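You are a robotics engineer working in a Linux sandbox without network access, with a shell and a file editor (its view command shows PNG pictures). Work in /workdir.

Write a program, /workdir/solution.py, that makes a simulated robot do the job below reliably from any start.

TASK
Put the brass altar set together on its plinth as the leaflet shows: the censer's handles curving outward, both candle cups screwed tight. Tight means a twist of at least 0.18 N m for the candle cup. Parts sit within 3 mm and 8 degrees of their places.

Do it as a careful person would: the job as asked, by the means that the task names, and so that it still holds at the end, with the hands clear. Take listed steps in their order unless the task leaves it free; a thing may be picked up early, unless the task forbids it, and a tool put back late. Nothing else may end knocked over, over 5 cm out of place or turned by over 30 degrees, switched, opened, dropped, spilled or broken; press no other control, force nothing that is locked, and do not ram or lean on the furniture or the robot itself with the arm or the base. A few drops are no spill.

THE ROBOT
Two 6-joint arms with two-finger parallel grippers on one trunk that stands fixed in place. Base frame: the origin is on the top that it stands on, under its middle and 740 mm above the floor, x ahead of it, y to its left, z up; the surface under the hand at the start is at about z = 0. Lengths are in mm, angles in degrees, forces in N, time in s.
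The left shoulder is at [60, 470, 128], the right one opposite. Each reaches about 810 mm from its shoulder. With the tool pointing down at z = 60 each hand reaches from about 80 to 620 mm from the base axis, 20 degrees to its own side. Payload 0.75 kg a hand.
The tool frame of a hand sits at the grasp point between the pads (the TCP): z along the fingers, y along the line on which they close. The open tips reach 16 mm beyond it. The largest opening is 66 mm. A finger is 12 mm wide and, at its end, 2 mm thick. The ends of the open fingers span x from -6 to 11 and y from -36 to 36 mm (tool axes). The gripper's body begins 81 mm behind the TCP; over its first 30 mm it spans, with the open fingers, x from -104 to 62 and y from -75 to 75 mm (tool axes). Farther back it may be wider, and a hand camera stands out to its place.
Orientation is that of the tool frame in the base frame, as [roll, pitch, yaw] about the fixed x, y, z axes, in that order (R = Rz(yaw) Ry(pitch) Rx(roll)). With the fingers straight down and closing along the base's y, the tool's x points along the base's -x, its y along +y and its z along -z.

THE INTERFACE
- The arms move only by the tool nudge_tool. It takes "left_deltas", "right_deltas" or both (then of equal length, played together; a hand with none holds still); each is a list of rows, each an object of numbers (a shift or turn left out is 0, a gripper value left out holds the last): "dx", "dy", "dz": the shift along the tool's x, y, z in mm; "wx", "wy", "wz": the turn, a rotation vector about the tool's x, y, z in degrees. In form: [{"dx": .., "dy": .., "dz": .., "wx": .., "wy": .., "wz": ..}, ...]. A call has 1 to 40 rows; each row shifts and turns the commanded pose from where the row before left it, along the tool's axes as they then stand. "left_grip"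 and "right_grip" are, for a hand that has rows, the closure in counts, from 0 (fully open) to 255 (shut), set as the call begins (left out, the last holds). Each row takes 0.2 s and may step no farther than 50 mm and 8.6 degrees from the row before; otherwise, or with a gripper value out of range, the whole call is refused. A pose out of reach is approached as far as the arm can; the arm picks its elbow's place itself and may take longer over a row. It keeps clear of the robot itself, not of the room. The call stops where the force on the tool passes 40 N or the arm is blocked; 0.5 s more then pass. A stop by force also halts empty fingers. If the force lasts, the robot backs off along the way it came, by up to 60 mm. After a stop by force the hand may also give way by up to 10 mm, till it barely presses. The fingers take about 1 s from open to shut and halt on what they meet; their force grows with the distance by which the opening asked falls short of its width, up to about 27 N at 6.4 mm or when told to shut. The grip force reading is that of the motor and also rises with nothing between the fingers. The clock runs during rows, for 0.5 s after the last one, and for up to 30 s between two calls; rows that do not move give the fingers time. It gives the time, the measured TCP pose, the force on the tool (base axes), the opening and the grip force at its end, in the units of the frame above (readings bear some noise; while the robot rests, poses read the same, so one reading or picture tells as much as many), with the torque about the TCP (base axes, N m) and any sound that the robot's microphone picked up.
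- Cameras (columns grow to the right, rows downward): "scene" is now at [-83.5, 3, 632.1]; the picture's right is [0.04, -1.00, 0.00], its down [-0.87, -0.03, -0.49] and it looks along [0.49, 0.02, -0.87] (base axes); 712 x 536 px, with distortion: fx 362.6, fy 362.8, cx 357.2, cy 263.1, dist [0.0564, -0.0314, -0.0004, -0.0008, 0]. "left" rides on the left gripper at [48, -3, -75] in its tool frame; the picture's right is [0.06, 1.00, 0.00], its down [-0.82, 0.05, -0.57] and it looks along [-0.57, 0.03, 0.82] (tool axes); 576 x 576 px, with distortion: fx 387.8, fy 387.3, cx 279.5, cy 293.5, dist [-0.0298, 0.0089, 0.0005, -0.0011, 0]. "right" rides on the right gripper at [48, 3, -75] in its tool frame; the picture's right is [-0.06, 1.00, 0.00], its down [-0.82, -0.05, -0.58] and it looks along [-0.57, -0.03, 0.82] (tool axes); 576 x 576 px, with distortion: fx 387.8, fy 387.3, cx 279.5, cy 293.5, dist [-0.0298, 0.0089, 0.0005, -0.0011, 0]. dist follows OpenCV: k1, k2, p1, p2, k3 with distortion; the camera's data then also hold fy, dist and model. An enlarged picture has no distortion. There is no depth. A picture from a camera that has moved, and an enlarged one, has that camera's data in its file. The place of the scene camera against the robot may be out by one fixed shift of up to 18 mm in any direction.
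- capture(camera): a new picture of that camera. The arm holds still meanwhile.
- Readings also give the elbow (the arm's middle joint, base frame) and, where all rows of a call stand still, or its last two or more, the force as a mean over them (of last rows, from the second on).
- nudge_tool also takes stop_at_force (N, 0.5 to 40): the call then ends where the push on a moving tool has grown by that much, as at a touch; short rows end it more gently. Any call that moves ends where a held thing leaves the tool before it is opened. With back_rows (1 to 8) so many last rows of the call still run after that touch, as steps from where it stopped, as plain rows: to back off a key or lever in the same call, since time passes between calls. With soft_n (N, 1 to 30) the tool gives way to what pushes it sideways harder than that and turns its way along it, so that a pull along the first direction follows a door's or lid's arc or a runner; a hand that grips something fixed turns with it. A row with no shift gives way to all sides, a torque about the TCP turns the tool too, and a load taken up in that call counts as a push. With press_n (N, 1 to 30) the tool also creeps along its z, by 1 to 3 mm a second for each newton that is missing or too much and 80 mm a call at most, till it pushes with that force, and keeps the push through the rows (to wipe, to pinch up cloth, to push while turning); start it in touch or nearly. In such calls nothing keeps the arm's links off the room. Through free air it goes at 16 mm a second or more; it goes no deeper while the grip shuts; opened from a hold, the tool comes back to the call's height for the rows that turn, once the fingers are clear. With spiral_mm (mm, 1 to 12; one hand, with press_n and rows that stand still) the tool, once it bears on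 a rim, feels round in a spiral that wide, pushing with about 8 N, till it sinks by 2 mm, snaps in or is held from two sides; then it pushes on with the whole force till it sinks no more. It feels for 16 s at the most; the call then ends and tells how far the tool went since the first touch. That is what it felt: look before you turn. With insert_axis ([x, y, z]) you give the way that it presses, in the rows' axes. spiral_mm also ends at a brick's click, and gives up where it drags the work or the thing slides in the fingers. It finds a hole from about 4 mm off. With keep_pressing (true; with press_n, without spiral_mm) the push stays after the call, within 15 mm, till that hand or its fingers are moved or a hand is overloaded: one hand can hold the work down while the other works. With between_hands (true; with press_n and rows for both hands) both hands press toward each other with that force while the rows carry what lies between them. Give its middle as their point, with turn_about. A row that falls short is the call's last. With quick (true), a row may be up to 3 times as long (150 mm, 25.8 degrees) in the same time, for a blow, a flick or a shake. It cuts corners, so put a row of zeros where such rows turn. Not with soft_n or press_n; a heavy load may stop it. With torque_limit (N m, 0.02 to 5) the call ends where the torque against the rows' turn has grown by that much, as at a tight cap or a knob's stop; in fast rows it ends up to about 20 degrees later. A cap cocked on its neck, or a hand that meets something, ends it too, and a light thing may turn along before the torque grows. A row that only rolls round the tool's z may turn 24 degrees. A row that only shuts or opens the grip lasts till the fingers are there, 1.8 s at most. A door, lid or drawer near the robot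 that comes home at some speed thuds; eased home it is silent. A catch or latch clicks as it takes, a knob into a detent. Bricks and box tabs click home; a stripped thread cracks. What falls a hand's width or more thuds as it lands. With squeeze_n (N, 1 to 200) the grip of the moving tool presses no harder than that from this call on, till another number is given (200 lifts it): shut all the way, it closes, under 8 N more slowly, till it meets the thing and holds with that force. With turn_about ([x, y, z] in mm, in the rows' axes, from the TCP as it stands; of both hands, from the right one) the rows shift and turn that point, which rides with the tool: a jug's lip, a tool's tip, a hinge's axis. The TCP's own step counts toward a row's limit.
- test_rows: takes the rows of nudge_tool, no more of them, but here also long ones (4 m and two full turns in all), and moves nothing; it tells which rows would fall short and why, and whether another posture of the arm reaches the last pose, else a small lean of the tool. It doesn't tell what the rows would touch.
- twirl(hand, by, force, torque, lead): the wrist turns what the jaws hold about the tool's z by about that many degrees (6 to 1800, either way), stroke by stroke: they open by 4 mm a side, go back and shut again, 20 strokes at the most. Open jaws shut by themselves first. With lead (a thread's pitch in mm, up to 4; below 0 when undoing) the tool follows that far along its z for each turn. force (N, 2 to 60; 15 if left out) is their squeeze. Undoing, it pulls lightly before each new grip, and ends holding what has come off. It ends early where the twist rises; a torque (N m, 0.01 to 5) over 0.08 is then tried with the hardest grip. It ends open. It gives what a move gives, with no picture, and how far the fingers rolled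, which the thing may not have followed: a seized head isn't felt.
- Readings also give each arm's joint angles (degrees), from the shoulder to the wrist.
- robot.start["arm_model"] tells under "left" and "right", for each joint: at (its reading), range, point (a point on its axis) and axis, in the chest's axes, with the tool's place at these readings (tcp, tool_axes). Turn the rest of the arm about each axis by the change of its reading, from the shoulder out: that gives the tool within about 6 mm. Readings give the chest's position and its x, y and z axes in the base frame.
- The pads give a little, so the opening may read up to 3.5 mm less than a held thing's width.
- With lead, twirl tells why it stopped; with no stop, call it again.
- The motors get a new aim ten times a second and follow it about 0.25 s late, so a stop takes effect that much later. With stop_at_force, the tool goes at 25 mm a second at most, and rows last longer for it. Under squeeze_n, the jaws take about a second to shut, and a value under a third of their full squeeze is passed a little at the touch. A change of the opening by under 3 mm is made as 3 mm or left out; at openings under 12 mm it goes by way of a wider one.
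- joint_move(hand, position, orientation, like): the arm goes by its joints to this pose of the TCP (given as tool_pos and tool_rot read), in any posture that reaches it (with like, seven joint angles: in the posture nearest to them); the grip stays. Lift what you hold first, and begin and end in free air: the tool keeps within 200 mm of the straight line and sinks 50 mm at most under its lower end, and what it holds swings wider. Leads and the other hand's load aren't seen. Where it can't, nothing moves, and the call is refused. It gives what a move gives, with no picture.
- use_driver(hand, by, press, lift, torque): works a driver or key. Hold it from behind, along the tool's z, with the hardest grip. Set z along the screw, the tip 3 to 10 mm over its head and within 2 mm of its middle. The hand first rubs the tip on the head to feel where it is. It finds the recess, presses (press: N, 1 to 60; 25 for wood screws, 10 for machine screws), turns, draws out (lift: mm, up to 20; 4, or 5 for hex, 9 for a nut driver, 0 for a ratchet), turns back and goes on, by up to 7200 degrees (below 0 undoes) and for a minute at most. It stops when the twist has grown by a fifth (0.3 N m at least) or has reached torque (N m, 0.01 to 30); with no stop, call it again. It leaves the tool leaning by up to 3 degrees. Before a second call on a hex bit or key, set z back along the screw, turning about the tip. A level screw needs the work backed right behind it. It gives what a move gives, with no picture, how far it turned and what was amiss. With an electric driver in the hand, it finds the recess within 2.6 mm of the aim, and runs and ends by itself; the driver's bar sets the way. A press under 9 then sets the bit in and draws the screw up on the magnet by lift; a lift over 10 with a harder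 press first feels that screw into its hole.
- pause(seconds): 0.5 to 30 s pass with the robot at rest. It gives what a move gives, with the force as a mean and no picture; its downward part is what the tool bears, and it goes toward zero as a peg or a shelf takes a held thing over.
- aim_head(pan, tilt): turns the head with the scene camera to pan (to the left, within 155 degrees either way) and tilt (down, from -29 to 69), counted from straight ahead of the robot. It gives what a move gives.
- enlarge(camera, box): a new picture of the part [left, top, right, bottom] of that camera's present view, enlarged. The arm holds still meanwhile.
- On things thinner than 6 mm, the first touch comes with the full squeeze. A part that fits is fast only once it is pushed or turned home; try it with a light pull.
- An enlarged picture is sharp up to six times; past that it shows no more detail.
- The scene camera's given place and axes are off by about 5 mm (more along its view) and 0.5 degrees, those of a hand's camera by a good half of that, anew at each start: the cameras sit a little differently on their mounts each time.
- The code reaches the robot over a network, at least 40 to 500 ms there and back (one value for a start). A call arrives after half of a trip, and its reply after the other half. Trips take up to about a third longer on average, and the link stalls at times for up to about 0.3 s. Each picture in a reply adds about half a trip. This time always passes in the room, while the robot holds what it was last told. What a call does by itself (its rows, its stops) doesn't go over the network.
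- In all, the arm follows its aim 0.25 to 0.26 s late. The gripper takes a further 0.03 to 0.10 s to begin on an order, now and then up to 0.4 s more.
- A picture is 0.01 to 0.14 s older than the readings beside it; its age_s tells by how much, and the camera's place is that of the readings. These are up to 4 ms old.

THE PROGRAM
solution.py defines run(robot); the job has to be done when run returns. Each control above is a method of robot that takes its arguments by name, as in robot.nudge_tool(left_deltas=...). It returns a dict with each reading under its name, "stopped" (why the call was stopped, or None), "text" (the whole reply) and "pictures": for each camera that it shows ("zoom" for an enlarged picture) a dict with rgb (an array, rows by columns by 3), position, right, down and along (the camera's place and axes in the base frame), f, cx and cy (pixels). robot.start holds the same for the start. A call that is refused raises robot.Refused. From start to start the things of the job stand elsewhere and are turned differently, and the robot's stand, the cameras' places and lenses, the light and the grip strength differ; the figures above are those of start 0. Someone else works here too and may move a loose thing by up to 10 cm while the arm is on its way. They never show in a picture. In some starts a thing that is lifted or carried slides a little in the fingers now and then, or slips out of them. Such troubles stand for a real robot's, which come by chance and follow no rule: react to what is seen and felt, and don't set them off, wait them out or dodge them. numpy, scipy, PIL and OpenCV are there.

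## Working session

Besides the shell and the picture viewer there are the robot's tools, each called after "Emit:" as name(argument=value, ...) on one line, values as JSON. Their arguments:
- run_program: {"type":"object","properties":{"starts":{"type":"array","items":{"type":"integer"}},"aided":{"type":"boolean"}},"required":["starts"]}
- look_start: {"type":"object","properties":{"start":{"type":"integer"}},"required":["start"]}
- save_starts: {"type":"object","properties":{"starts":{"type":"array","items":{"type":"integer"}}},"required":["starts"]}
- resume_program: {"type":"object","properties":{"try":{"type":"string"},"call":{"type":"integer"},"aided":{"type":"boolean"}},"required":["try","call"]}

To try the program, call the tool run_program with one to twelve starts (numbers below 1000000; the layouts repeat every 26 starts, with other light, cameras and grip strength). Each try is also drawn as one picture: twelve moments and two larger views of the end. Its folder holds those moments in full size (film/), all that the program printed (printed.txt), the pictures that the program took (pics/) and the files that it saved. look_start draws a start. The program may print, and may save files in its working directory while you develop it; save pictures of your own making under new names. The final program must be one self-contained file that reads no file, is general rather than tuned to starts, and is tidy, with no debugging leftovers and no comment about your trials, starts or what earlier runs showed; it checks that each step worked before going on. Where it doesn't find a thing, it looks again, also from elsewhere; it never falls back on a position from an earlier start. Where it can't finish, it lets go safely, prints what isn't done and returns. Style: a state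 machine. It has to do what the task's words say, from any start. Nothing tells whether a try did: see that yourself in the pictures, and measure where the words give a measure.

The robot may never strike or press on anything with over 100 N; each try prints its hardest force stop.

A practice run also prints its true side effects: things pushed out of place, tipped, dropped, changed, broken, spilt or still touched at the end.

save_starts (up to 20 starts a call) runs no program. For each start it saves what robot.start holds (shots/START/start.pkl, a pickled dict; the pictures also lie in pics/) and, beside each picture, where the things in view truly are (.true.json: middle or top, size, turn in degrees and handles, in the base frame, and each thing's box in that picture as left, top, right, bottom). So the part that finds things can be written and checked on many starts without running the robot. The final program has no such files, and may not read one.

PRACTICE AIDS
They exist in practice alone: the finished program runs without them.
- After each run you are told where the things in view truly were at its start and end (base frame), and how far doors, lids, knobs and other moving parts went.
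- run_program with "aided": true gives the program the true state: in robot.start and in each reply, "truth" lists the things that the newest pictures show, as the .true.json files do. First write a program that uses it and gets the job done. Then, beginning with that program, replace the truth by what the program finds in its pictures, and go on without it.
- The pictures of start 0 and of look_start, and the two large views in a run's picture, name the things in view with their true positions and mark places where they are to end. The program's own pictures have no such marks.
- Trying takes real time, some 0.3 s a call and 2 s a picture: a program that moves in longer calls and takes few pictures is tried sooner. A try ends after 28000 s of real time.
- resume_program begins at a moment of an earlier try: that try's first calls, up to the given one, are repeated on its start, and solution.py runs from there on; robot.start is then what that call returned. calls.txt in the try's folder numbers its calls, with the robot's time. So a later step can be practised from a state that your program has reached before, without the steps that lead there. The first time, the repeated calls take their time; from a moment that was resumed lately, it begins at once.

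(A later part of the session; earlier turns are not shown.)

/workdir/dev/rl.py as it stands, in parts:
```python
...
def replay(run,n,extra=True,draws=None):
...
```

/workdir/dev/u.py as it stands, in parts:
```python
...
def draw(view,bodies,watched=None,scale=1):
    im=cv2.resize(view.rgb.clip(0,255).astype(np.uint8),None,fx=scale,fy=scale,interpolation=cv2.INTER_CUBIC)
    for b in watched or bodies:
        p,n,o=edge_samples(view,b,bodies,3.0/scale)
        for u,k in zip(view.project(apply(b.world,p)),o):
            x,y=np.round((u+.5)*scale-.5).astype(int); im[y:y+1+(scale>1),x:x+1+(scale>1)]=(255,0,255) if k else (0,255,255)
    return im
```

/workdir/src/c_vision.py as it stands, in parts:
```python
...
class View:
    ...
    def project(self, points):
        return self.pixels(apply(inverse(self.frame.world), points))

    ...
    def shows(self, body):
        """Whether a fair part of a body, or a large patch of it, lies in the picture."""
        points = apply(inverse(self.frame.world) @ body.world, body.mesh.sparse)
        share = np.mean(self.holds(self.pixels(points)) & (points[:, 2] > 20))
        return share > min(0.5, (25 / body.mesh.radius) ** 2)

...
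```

```bash
cd /workdir && cat src/a_geometry.py dev/dbg.py dev/stub.py dev/t22.py dev/rl.py dev/sh.py build.py
```

```text
import copy
import itertools
from collections import namedtuple
from contextlib import suppress
from functools import cached_property, partial

import cv2
import numpy as np
from scipy.spatial import KDTree
from scipy.spatial.transform import Rotation


# ---------------------------------------------------------------- poses (mm, degrees)

UP = np.array([0.0, 0.0, 1.0])


def rot(vector):
    """The rotation matrix of a rotation vector."""
    return cv2.Rodrigues(np.radians(np.asarray(vector, float)))[0]


def rotvec(R):
    return np.degrees(Rotation.from_matrix(R).as_rotvec())


def spin(axis, angle):
    """The pose, or poses, turned by the angle about x, y or z."""
    angle = np.radians(angle)
    T = np.zeros(np.shape(angle) + (4, 4))
    i = "xyz".index(axis)
    j, k = (i + 1) % 3, (i + 2) % 3
    T[..., i, i] = T[..., 3, 3] = 1
    T[..., j, j] = T[..., k, k] = np.cos(angle)
    T[..., k, j] = np.sin(angle)
    T[..., j, k] = -T[..., k, j]
    return T


def pose(R=np.eye(3), p=(0, 0, 0)):
    T = np.zeros(np.broadcast_shapes(np.shape(R)[:-2], np.shape(p)[:-1]) + (4, 4))
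    T[..., :3, :3], T[..., :3, 3], T[..., 3, 3] = R, p, 1
    return T


def shift(x=0.0, y=0.0, z=0.0):
    return pose(p=np.stack(np.broadcast_arrays(x, y, z), axis=-1))


def inverse(T):
    R = np.swapaxes(T[..., :3, :3], -1, -2)
    return pose(R, -(R @ T[..., :3, 3:])[..., 0])


def apply(T, points):
    return np.asarray(points) @ T[:3, :3].T + T[:3, 3]


def from_twist(twist):
    return pose(rot(twist[3:]), twist[:3])


def to_twist(T):
    return np.concatenate([T[..., :3, 3], rotvec(T[..., :3, :3])], axis=-1)


def blend(A, B, f):
    """The pose at fraction f of the straight way from A to B."""
    turn = rotvec(A[:3, :3].T @ B[:3, :3])
    return pose(A[:3, :3] @ rot(turn * f), A[:3, 3] + (B[:3, 3] - A[:3, 3]) * f)


def gap(A, B):
    """The distance and the angle between poses."""
    cosine = (np.sum(A[..., :3, :3] * B[..., :3, :3], axis=(-1, -2)) - 1) / 2
    return np.linalg.norm(A[..., :3, 3] - B[..., :3, 3], axis=-1), np.degrees(np.arccos(np.clip(cosine, -1, 1)))


def unit(v):
    v = np.asarray(v, float)
    return v / np.maximum(np.linalg.norm(v, axis=-1, keepdims=True), 1e-12)


def angle_between(a, b):
    return np.degrees(np.arccos(np.clip(np.sum(unit(a) * unit(b), axis=-1), -1, 1)))


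def swing(a, b):
    """The smallest rotation that turns direction a into direction b."""
    return rot(unit(np.cross(a, b)) * angle_between(a, b))


def heading(v):
    return np.degrees(np.arctan2(v[..., 1], v[..., 0]))


def orthonormal(R):
    U, _, Vt = np.linalg.svd(R)
    return U @ Vt


# ---------------------------------------------------------------- meshes

def skin(rings):
    """A closed solid through rings of equally many points, anticlockwise seen from above."""
    rings = np.asarray(rings, float)
    count, n = rings.shape[:2]
    faces = []
    for k in range(count - 1):
        for i in range(n):
            a, b = k * n + i, k * n + (i + 1) % n
            faces += [(a, b, b + n), (a, b + n, a + n)]
    last = (count - 1) * n
    for i in range(1, n - 1):
        faces += [(0, i + 1, i), (last, last + i, last + i + 1)]
    return rings.reshape(-1, 3), np.array(faces)


def stack(sections):
    """A solid through rectangles given as (z, x from, x to, y from, y to)."""
    return skin([[(x1, y1, z), (x0, y1, z), (x0, y0, z), (x1, y0, z)] for z, x0, x1, y0, y1 in sections])


def loft(sections, x=0.0):
    """A solid through rectangles given as (length, width, z), centred at x."""
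    return stack([(z, x - a / 2, x + a / 2, -b / 2, b / 2) for a, b, z in sections])


def slab(length, width, height, radius):
    """A box with rounded edges."""
    arc = np.radians(np.linspace(0, 90, 5))
    around = np.concatenate([arc + k * np.pi / 2 for k in range(4)])
    corners = np.repeat([(1, 1), (-1, 1), (-1, -1), (1, -1)], len(arc), axis=0) * (np.array([length, width]) / 2 - radius)
    lower = [(radius * max(np.sin(a), 0.05), radius * (1 - np.cos(a))) for a in arc]
    profile = lower + [(r, height - z) for r, z in lower[::-1]]
    return skin([np.c_[corners + r * np.c_[np.cos(around), np.sin(around)], np.full(len(around), z)] for r, z in profile])


def lathe(profile, segments=24):
    """A turned solid whose profile is given as (radius, z)."""
    t = np.arange(segments) * 2 * np.pi / segments
    return skin([np.c_[r * np.cos(t), r * np.sin(t), np.full(segments, z)] for r, z in profile])


def tube(profile, segments=24):
    """A turned solid with a bore: its profile is a closed loop."""
    vertices, faces = lathe(profile + profile[:1], segments)
    count = len(profile) * segments
    return vertices[:count], faces[:2 * count] % count


def bent_bar(sides, thickness):
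    """A flat bar in the xz plane through pairs of (outer, inner) points."""
    h = thickness / 2
    return skin([[(a[0], h, a[1]), (b[0], h, b[1]), (b[0], -h, b[1]), (a[0], -h, a[1])] for a, b in sides])


class Mesh:
    """Solids of one material, with what is needed to draw them and to keep clear of them."""

    def __init__(self, material, *solids, spacing=3.0):
        self.material, self.spacing = material, spacing
        offsets = np.cumsum([0] + [len(v) for v, _ in solids])
        self.vertices = np.vstack([v for v, _ in solids])
        self.faces = np.vstack([f + o for (_, f), o in zip(solids, offsets)])
        a, b, c = self.vertices[self.faces.T]
        self.normals = unit(np.cross(b - a, c - a))
        owners = {}
        for k, face in enumerate(self.faces.tolist()):
            for i, j in zip(face, face[1:] + face[:1]):
                owners.setdefault((min(i, j), max(i, j)), []).append(k)
        edges, sides = np.array(list(owners)), np.array(list(owners.values()))
        bend = np.sum(self.normals[sides[:, 0]] * self.normals[sides[:, 1]], axis=1)
        keep = bend < 0.9999
        self.edges, self.sides, self.creased = edges[keep], sides[keep], bend[keep] < 0.88
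        self.low, self.high = self.vertices.min(0), self.vertices.max(0)
        self.middle = (self.low + self.high) / 2
        self.radius = np.linalg.norm(self.vertices - self.middle, axis=1).max()

    @cached_property
    def cloud(self):
        """Points that cover the surface about a spacing apart."""
        points = []
        for corners in self.vertices[self.faces]:
            lengths = np.linalg.norm(corners - np.roll(corners, 1, axis=0), axis=1)
            a, b, tip = np.roll(corners, 1 - lengths.argmin(), axis=0)
            u, v = (np.linspace(0, 1, int(1.5 * n / self.spacing) + 2) for n in (lengths.min(), lengths.max()))
            base = a + (b - a) * u[:, None]
            points.append((base + (tip - base) * v[:, None, None]).reshape(-1, 3))
        points = np.vstack(points)
        return points[np.unique(np.floor(points / self.spacing), axis=0, return_index=True)[1]]

    @cached_property
    def sparse(self):
        return self.cloud[::1 + len(self.cloud) // 400]
"""Runs the machine with a record of each look (overlay pictures in dbg/), snapshots and resumption."""
from u import *
import os,traceback,glob
import g_machine as G
from g_machine import *
from log import Recorder
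def short(k): return k.name.split()[-1]
KINDS=PARTS+[PLINTH,BLOCK,LEAFLET]
SHARED={**{'k'+k.name:k for k in KINDS},**{'m'+k.name:k.mesh for k in KINDS},'hand':HAND,'base':ARM_BASE,'up':UPPER_LINK,'fore':FORE_LINK,'pole':CAMERA_POLE,'polem':CAMERA_POLE.mesh,
  **{'f%d'%i:m for i,m in enumerate(FINGER_ENDS+FINGER_ROOTS)}}
IDS={id(v):k for k,v in SHARED.items()}
class P(pickle.Pickler):
    def persistent_id(s,o):
        if isinstance(o,Recorder): return 'robot'
        if isinstance(o,(Fit,View)) or type(o).__name__ in('function','method'): return 'none'
        if isinstance(o,np.ndarray) and o.ndim==3 and o.shape[0]>400 and o.dtype==np.uint8: return 'img%d,%d'%o.shape[:2]
        return IDS.get(id(o))
class U(pickle.Unpickler):
    robot=None
    def persistent_load(s,k):
        if k.startswith('img'): return np.zeros(tuple(map(int,k[3:].split(',')))+(3,),np.uint8)
        return s.robot if k=='robot' else None if k=='none' else SHARED[k]
def load(path,robot=None):
    u=U(open(path,'rb')); u.robot=robot; A,state=u.load()
    for o,k in((A,'step'),(A.world,'look')): vars(o).pop(k,None)
    return A,state
def name(b): return short(b.kind) if hasattr(b,'kind') else 'finger'
def mkview(frame,png,focal,centre):
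    v=View.__new__(View); v.rgb=cv2.imdecode(np.frombuffer(png,np.uint8),1).astype(np.float32); v.focal,v.centre,v.frame,v.camera=focal,centre,frame,frame; v.size=np.array(v.rgb.shape[1::-1]); return v
def prior(run,n=None):
    f=run if n is None else sorted(glob.glob(f'/workdir/runs/{run}*'))[0]+'/see/%03d.prior'%n
    w,views,watched,a=U(open(f,'rb')).load(); vars(w).pop('look',None)
    return w,[mkview(*v) for v in views],watched,a
def f1(v): return '['+' '.join('%.1f'%x for x in np.ravel(v))+']'
FIT=[None]; _fit=Fit.__init__
def fit_logged(s,*a,**k): FIT[0]=s; _fit(s,*a,**k)
Fit.__init__=fit_logged
_ident=World.identify
def ident_logged(s,view,blob,kinds):
    t=_ident(s,view,blob,kinds)
    print('   found',f"{short(t.kind)} q{t.quality:.2f} {f1(t.middle)} tilt {angle_between(t.world[:3,2],UP):.0f}" if t else f'nothing at {f1(view.on_level(blob.mean(0),20))} n{len(blob)}'); return t
World.identify=ident_logged
_forget=World.forget
def forget_logged(s,t): print('   forget',short(t.kind),f1(t.middle)); _forget(s,t)
World.forget=forget_logged
_shut=Assembly.shut_on
def shut_logged(s,arm,width):
    try: _shut(s,arm,width)
    finally: print('      shut',arm.opening,'of',width,'force',arm.reply[arm.side+'_grasp_force'])
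Assembly.shut_on=shut_logged
_seat=Assembly.look_at_seat
def seat_logged(s,*a,**k):
    o=_seat(s,*a,**k); print('      offset',f1(o)); return o
Assembly.look_at_seat=seat_logged
_glide=Arm.glide
def glide_logged(s,goal,pace=4.,free=True,**k):
    a=s.pose; _glide(s,goal,pace,free,**k); p=s.load.T[:3,3] if s.load else PINCH
    if not free: print('      push',f1(apply(goal,p)-apply(a,p)),'miss',f1(apply(s.pose,p)-apply(goal,p)),'F',f1(s.reply[s.side+'_force']))
Arm.glide=glide_logged
def instrument(robot,limit=None,snap=None):
    for d in('dbg','snap','see'): os.makedirs(d,exist_ok=True)
    robot=Recorder(robot); base=0; state=None
    if snap:
        A,state=load(snap,robot); base=int(os.path.basename(snap)[:4])
    else: A=Assembly(robot)
    w=A.world; count=[0]; t0=time.time(); look=w.look
    def logged(views,watched,*a,**k):
        watched=list(watched); count[0]+=1
        P(open(f'see/{count[0]:03d}.prior','wb')).dump((w,[(v.frame,cv2.imencode('.png',v.rgb.clip(0,255).round().astype(np.uint8))[1].tobytes(),v.focal,v.centre) for v in views],watched,a))
        t=time.time(); ok=look(views,watched,*a,**k); f=FIT[0]
        txt=' '.join(f"{name(b)}:"+'/'.join('%d'%(100*f.agreement(b,v)[0]) if f.agreement(b,v)[1] else '-' for v in views) for b in ok)
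        bad=[name(b) for b in watched if b not in ok and any(v.shows(b) for v in views)]
        print(f"   look {count[0]} s{f.surprise if f else 0:.1f} {txt}",('NOT '+' '.join(bad)) if bad else '')
        for i,v in enumerate(views):
            cv2.imwrite(f'dbg/{count[0]:03d}_{i}.jpg',draw(v,w.bodies,[b for b in watched if v.shows(b)])[...,::-1],[1,93])
        pickle.dump([[(IDS[id(b.mesh)],inverse(v.frame.world)@b.world,b in ok) for b in w.bodies] for v in views],open(f'see/{count[0]:03d}.post','wb'))
        return ok
    w.look=logged
    seq=A.seq=[]
    def step(fn):
        t=fn.__name__; extra=''
        if t in('reach','carry','set_down','hand_over') and A.moves:
            extra=' '.join(f"{m.action[:4]}:{m.arm.side[0]}{angle_between(m.tool_pose[:3,2],-UP):.0f}" for m in A.moves)+' '+str(A.moves[-1].subject)
        n=base+len(robot.log)
        print(f"[{n} {robot.clock:.0f}s {time.time()-t0:.0f}r] {t} {extra}",flush=True)
        P(open(f'snap/{n:04d}_{t}.pkl','wb')).dump((A,t))
        for e in robot.log[:-3]: e[2].pop('pictures',None)
        if limit and t=='choose' and len(w.seated)>=limit: raise SystemExit
        k=len(A.twists)
        def guarded():
            try: return fn()
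            except Trouble as e: seq.append(f'!{n}:{t}:{str(e)[:70]}'); raise
            except Exception as e: traceback.print_exc(file=sys.stdout,limit=-4); seq.append(f'!!{n}:{t}:{e!r}'[:100]); raise
        guarded.__name__=t
        nxt=Assembly.step(A,guarded)
        if t=='screw': print('      twist',' '.join('%d'%round(100*x) for x in A.twists[k:]))
        if t=='reach_for_cup' and A.stroke: print('      stroke',A.stroke.arm.side,'lean %.0f'%angle_between(A.stroke.grasp[:3,2],-UP),A.stroke.first,A.stroke.last)
        if t in('search','set_down') or t=='reach' and nxt==A.survey or t=='insert' and A.attempts in(3,6,9): seq.append(f'{n}:{t}')
        if t=='leave_cup': seq.append('tw'+'/'.join('%d'%round(100*x) for x in[np.median(A.twists)]+A.twists[-3:]))
        return nxt
    A.step=step
    return A,robot,state
def run(robot,limit=None,snap=None,hook=None,quiet=1):
    out=sys.stdout; sys.stdout=open('trace.txt','w')
    A,robot,state=instrument(robot,limit,glob.glob('/workdir/runs/'+snap)[0] if snap else None)
    try:
        if hook: state=hook(A) or state
        state=getattr(A,state or 'begin')
        while state: state=A.step(state)
    except SystemExit: pass
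    except Exception: traceback.print_exc(file=sys.stdout,limit=-4)
    pickle.dump([(n,k,{x:y for x,y in r.items() if x!='pictures'}) for n,k,r in robot.log],open('log.pkl','wb'))
    sys.stdout.close(); sys.stdout=out
    print('; '.join(A.seq)[:900])
    for l in open('trace.txt').readlines()[-quiet:]: print(l.rstrip()[:160])
import sys; sys.path.insert(0,'/workdir/dev')
import dbg
def run(robot): dbg.run(robot)
from t20 import *
from f_planner import *
LEAF=pickle.load(open('/workdir/dev/leaflets.pkl','rb')); PERCH={}
def true_world(n):
    s,truth=shot(n); r=Fake.__new__(Fake); r.start=s; w=World(r)
    for a in w.arms:
        a.linkage.turn(a.solve(home_of(a))); a.links[1].T,a.links[2].T,_=a.linkage.poses(a.joints)
    for o in truth:
        T=truth_pose(o)
        if 'leaf' in o['name']: continue
        if 'handle' in o['name'] and 'cens' in o['name'] and n in PERCH and o['centre'][2]>7: T=PERCH[n]
        w.things.append(Thing(BY[o['name']],T))
    L=[o for o in truth if 'leaf' in o['name']]
    w.things.append(Thing(LEAFLET,shift(L[0]['centre'][0]+15,L[0]['centre'][1]+5)@spin('z',L[0]['yaw']+180) if L else shift(-5)@LEAF[n]))
    return w
def show(m): return f"{m.action[:4]}:{m.arm.side[0]}{angle_between(m.tool_pose[:3,2],-UP):.0f}"
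if __name__=='__main__':
  for n in map(int,sys.argv[1:]):
    w=true_world(n); out=[]
    for _ in range(4):
        t=time.time(); M=rescue(w)
        if not M: break
        out.append(f"RESCUE {M[0].subject.kind.name[-4:]} {time.time()-t:.0f}s "+' '.join(map(show,M))); M[0].subject.T=M[-1].part_pose
    while len(w.seated)<13:
        kind=[p.kind for nm,p in PLACES.items() if nm not in w.seated][0]
        places=[nm for nm,p in PLACES.items() if nm not in w.seated and p.kind is kind]
        t=time.time(); R=Route(w,w.loose(kind),places)
        if R.cost>(3 if kind is not HANDLE else 0): out.append(f"{kind.name[-4:]} {R.cost:.1f} {time.time()-t:.0f}s "+' '.join(map(show,R.moves)))
        part,name=(R.moves[0].subject,R.moves[-1].subject) if R.moves else (w.loose(kind)[0],places[0])
        w.attach(part,w.bearer(name),w.seat(name),[.3]*6); w.seated[name]=part
    print(n,' | '.join(out))
"""Replays single looks: rl.py RUN n n ... (sheet of the last ones in /tmp/x.png)"""
from dbg import *
def replay(run,n,extra=True,draws=None):
    w,views,watched,a=prior(run,n)
    if extra and len(views)>1: watched=list(dict.fromkeys(watched+list(w.seated.values())))
    t=time.time(); ok=w.look(views,watched,*a); f=w.fit; part=watched[0]
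    txt=' '.join(f"{name(b)}:"+'/'.join('%d'%(100*f.agreement(b,v)[0]) if f.agreement(b,v)[1] else '-' for v in views) for b in ok)
    bad=[name(b) for b in watched if b not in ok and any(v.shows(b) for v in views)]
    offs=[to_twist(inverse(nearest_copy(part.kind,w.seat(k),part.world))@part.world) for k,p in PLACES.items() if p.kind is getattr(part,'kind',0) and (p.bearer is None or p.bearer in w.seated)]
    print(n,'%.1fs s%.1f'%(time.time()-t,f.surprise),f1(min(offs,key=lambda o:np.hypot(*o[:2]))) if offs else '',txt,'NOT' if bad else '',*bad)
    if draws is not None: draws+=[draw(v,w.bodies,[b for b in watched if v.shows(b)]) for v in views]
    return w,views,watched
if __name__=='__main__':
    ims=[]
    for n in sys.argv[2:]: replay(sys.argv[1],int(n),draws=ims)
    sheet(ims[-6:],'/tmp/x.png',3,600,.96)
from u import *
import glob
run=sorted(glob.glob('/workdir/runs/'+sys.argv[1]+'*'))[0]; ims=[]
for a in sys.argv[2:]:
    f=run+'/dbg/%03d_%s.jpg'%(int(a.split('_')[0]),a.split('_')[1] if '_' in a else '0'); ims.append(cv2.imread(f)[...,::-1])
sheet(ims,'/tmp/x.png',min(3,len(ims)),640 if len(ims)>2 else 800,.9)
"""Joins src/*.py into solution.py."""
import glob,re
text=''.join(re.sub(r'^from [a-z]_\w+ import \*\n','',open(f).read(),flags=re.M) for f in sorted(glob.glob('/workdir/src/*.py')))
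open('/workdir/solution.py','w').write(text); compile(text,'solution.py','exec'); print(len(text.splitlines()),'lines')
```

```bash
cd /workdir && sed -i 's/f=w.fit;/f=FIT[0];/' dev/rl.py && ls runs | tail -5; grep -n -E "Trouble|offset" runs/017_start3/trace.txt | sed -n '25,70p' | cut -c1-150; grep -n "Trouble" runs/017_start1/trace.txt | head -8 | cut -c1-150
```

```text
016_start0
017_start1
017_start3
017_start5
017_start6
205:      offset [0.1 -0.2 0.8 0.5 -0.0 -0.4]
208:      offset [0.8 -2.8 -0.9 -1.3 2.5 -1.0]
219:      offset [-5.6 -2.4 31.6 -1.6 6.7 -0.3]
221:      offset [-0.2 -0.1 20.7 -0.1 -0.0 0.2]
232:      offset [0.2 -0.7 1.3 0.6 0.0 -2.5]
235:      offset [0.9 -2.9 -0.1 -2.6 1.0 -1.8]
246:      offset [-6.6 -1.1 31.2 -1.1 5.8 2.2]
248:      offset [-0.1 0.1 21.3 -0.4 -0.2 0.0]
257:      offset [0.1 -0.5 0.8 0.9 0.0 -2.1]
260:      offset [0.9 -3.2 0.3 -3.1 1.3 -1.3]
271:      offset [-6.7 1.9 31.1 0.7 8.0 5.9]
273:      offset [-0.3 0.4 22.0 0.1 -0.0 0.0]
282:      offset [0.3 0.6 0.8 0.2 -0.1 -0.9]
285:      offset [1.0 -2.4 -0.4 -2.1 1.9 -0.5]
296:Trouble in 'align': the censer bowl is not where it should be
305:Trouble in 'carry': no clear way for the left arm
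314:Trouble in 'carry': no clear way for the left arm
323:Trouble in 'carry': no clear way for the left arm
332:Trouble in 'carry': no clear way for the left arm
341:Trouble in 'carry': no clear way for the left arm
353:Trouble in 'align': the censer handle is not where it should be
362:Trouble in 'carry': no clear way for the left arm
371:Trouble in 'carry': no clear way for the left arm
380:Trouble in 'carry': no clear way for the left arm
389:Trouble in 'carry': no clear way for the left arm
398:Trouble in 'carry': no clear way for the left arm
147:Trouble in 'grasp': the right arm was stopped: stopped in row 5 (right hand): the force on the tool passed its limit at 47 N (the readings are fro
164:Trouble in 'hand_over': the fingers have not closed on the censer handle
187:Trouble in 'reach': the right arm has not followed its way
204:Trouble in 'hand_over': the fingers have not closed on the censer handle
215:Trouble in 'hand_over': the censer handle is not where it is offered
228:Trouble in 'hand_over': the left arm has not followed its way
246:Trouble in 'reach': the right arm has not followed its way
261:Trouble in 'hand_over': the right arm has not followed its way
```

```bash
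cd /workdir && grep -n -B3 -A30 "look 54 " runs/017_start3/trace.txt | cut -c1-170; cd dev && python sh.py 017_start3 56 56_1 56_2 62 62_1 62_2
```

```text
192-[298 569s 446r] align 
193-   look 53 s3.3 handle:89/90/89 plinth:82/84/61 foot:81/91/87 stand:-/81/- bowl:100/80/91 lid:100/89/95 
194-      offset [0.3 -0.5 28.8 -0.6 0.3 0.6]
195:   look 54 s1.8 handle:94/91/100 plinth:72/90/60 foot:47/90/89 stand:-/100/- bowl:85/80/89 lid:100/89/93 
196-      offset [-0.7 0.2 22.9 -0.1 0.4 -0.2]
197-[306 577s 458r] insert 
198-      push [0.3 0.0 -4.0] miss [0.1 -0.5 0.5] F [0.4 0.8 3.0]
199-      push [-0.1 0.5 -4.0] miss [1.0 0.6 -0.4] F [1.1 -3.2 4.9]
200-      push [-1.0 -0.6 -4.0] miss [-0.0 -0.2 1.7] F [12.7 -10.9 3.0]
201-      push [0.0 0.3 -4.0] miss [-0.0 0.1 1.0] F [2.0 -0.3 4.2]
202-      push [0.0 -0.1 -4.0] miss [-0.5 -0.3 0.2] F [0.7 -1.7 4.5]
203-      push [0.5 0.3 -3.6] miss [0.1 0.8 0.7] F [-1.4 0.7 5.2]
204-   look 55 s2.9 handle:100/93/90 plinth:0/88/64 foot:90/89/86 stand:-/87/68 bowl:75/76/89 lid:100/88/93 
205-      offset [0.1 -0.2 0.8 0.5 -0.0 -0.4]
206-[315 586s 472r] release 
207-   look 56 s4.6 handle:48/100/20 plinth:76/92/64 foot:61/88/89 stand:-/93/70 bowl:100/81/89 lid:98/92/89 
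208-      offset [0.8 -2.8 -0.9 -1.3 2.5 -1.0]
209-[320 594s 480r] choose 
210-[320 594s 480r] reach take:l3 seat:l0 first handle
211-   look 57 s2.0 handle:80/100 
212-[325 601s 485r] grasp 
213-      shut 11.3 of 12.0 force 33.3
214-   look 58 s1.9 handle:95 
215-[330 611s 492r] decide 
216-[330 611s 492r] carry seat:l6 first handle
217-[331 614s 494r] align 
218-   look 59 s3.6 handle:75/93/35 plinth:98/84/70 foot:100/90/83 stand:-/75/- bowl:77/82/94 lid:100/91/94 
219-      offset [-5.6 -2.4 31.6 -1.6 6.7 -0.3]
220-   look 60 s2.7 handle:86/92/10 plinth:83/89/62 foot:66/91/86 stand:-/100/50 bowl:100/80/89 lid:98/88/96 
221-      offset [-0.2 -0.1 20.7 -0.1 -0.0 0.2]
222-[343 628s 510r] insert 
223-      push [0.6 -0.1 -4.0] miss [0.1 -0.2 1.8] F [10.5 -8.6 1.7]
224-      push [-0.1 0.2 -4.0] miss [0.6 0.0 0.5] F [0.1 0.6 4.9]
225-      push [-0.6 -0.0 -4.0] miss [0.9 0.6 0.8] F [1.7 -0.6 5.1]
```

View /tmp/x.png

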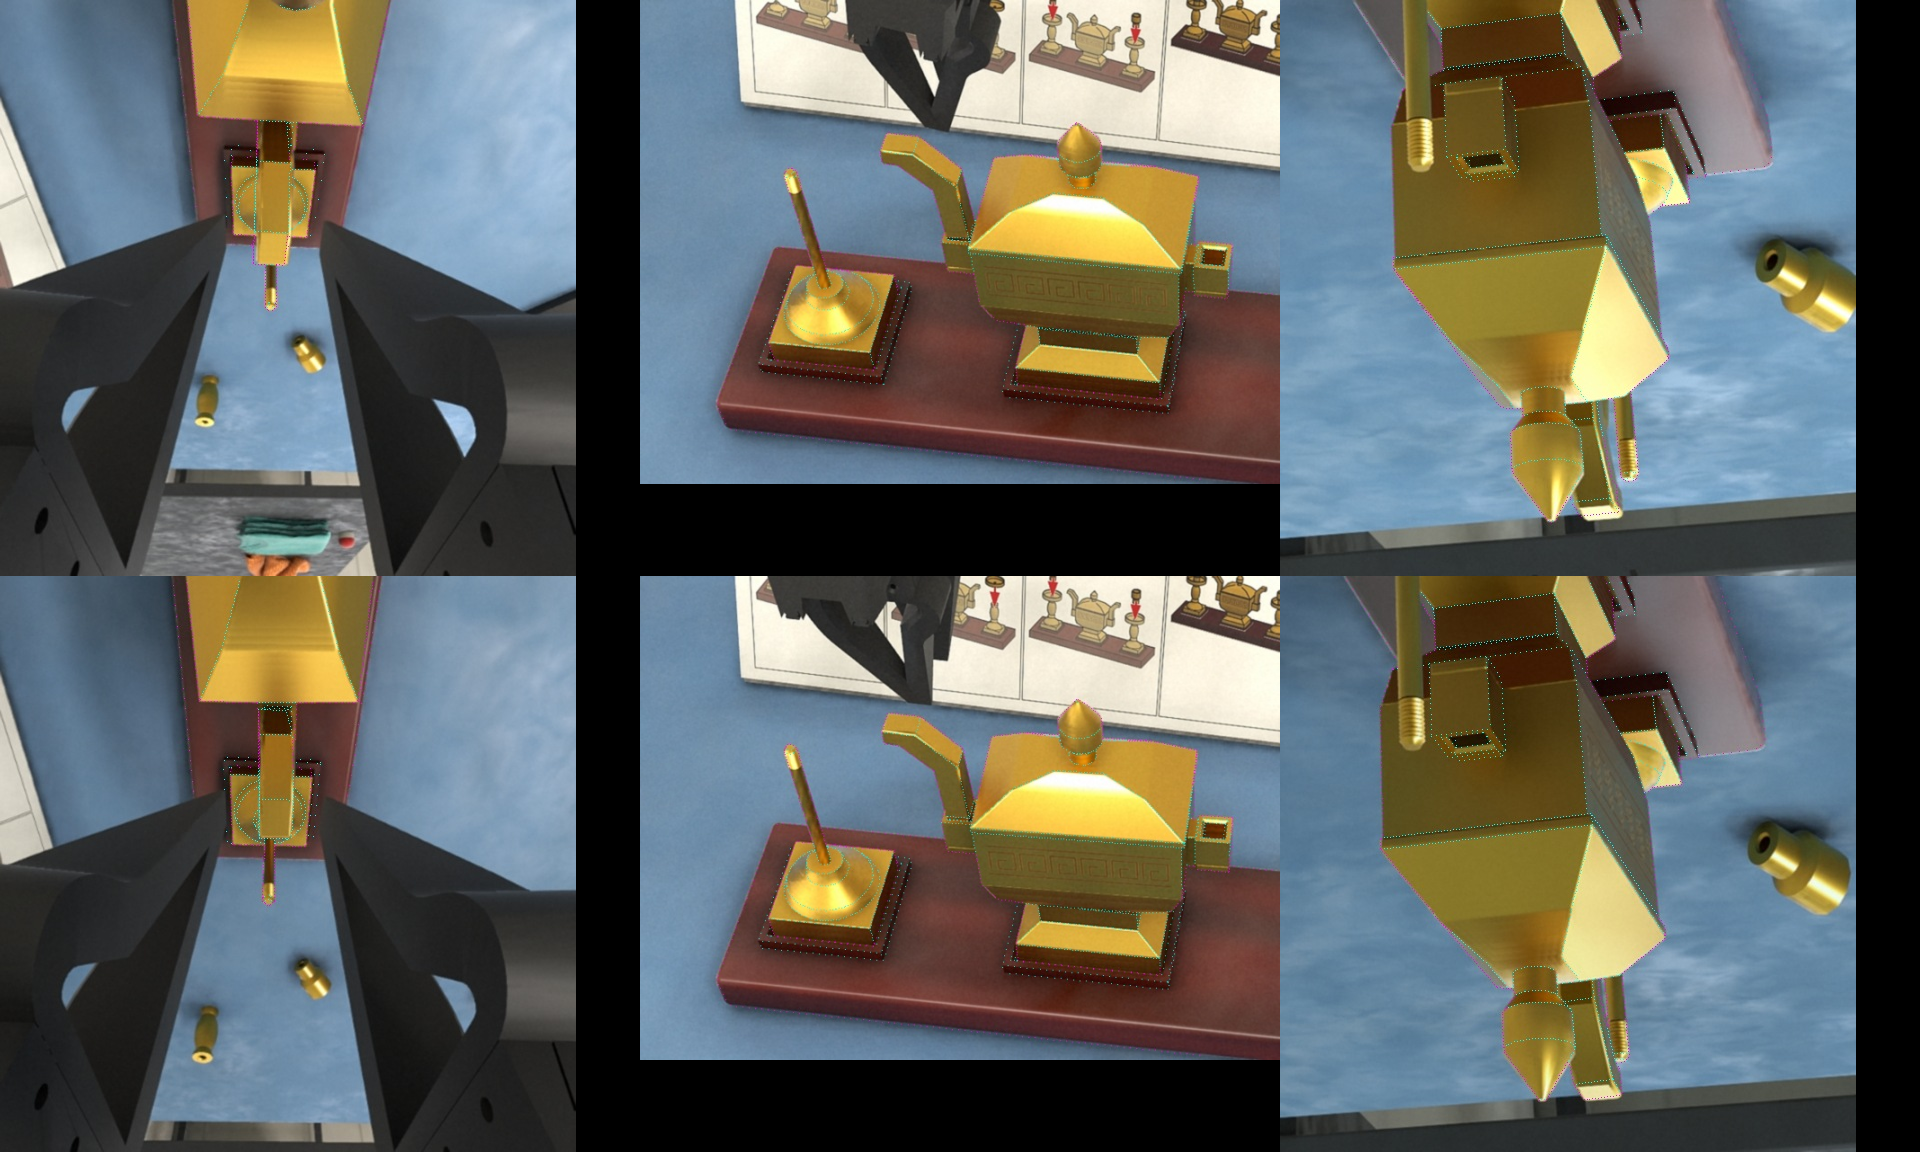

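```bash
cd /workdir/dev && cat > t29.py <<'E'
from rl import *
ims=[]
for n in (55,56):
    w,views,watched=replay('017_start3',n)
    v=views[0]; part=watched[0]
    im=draw(v,w.bodies,[b for b in watched if v.shows(b)])
    c=v.project(part.middle).astype(int)
    ims.append(im[max(c[1]-120,0):c[1]+150,c[0]-100:c[0]+100])
    ims.append(v.rgb.clip(0,255).astype(np.uint8)[max(c[1]-120,0):c[1]+150,c[0]-100:c[0]+100])
cv2.imwrite('/tmp/x.png',cv2.resize(np.hstack([i[:250] for i in ims]),None,fx=2.4,fy=2.4,interpolation=cv2.INTER_CUBIC)[...,::-1])
E
python t29.py
```

```text
55 1.1s s2.9 [0.1 -0.2 0.8 0.5 -0.1 -0.4] handle:100/93/90 plinth:0/88/63 foot:90/89/86 stand:-/87/65 bowl:50/75/89 lid:100/90/93 
56 1.0s s4.3 [0.8 -2.5 -0.3 -1.3 2.3 1.5] handle:86/96/38 plinth:80/92/64 foot:63/88/89 stand:-/93/70 bowl:80/80/89 lid:100/91/90 
```

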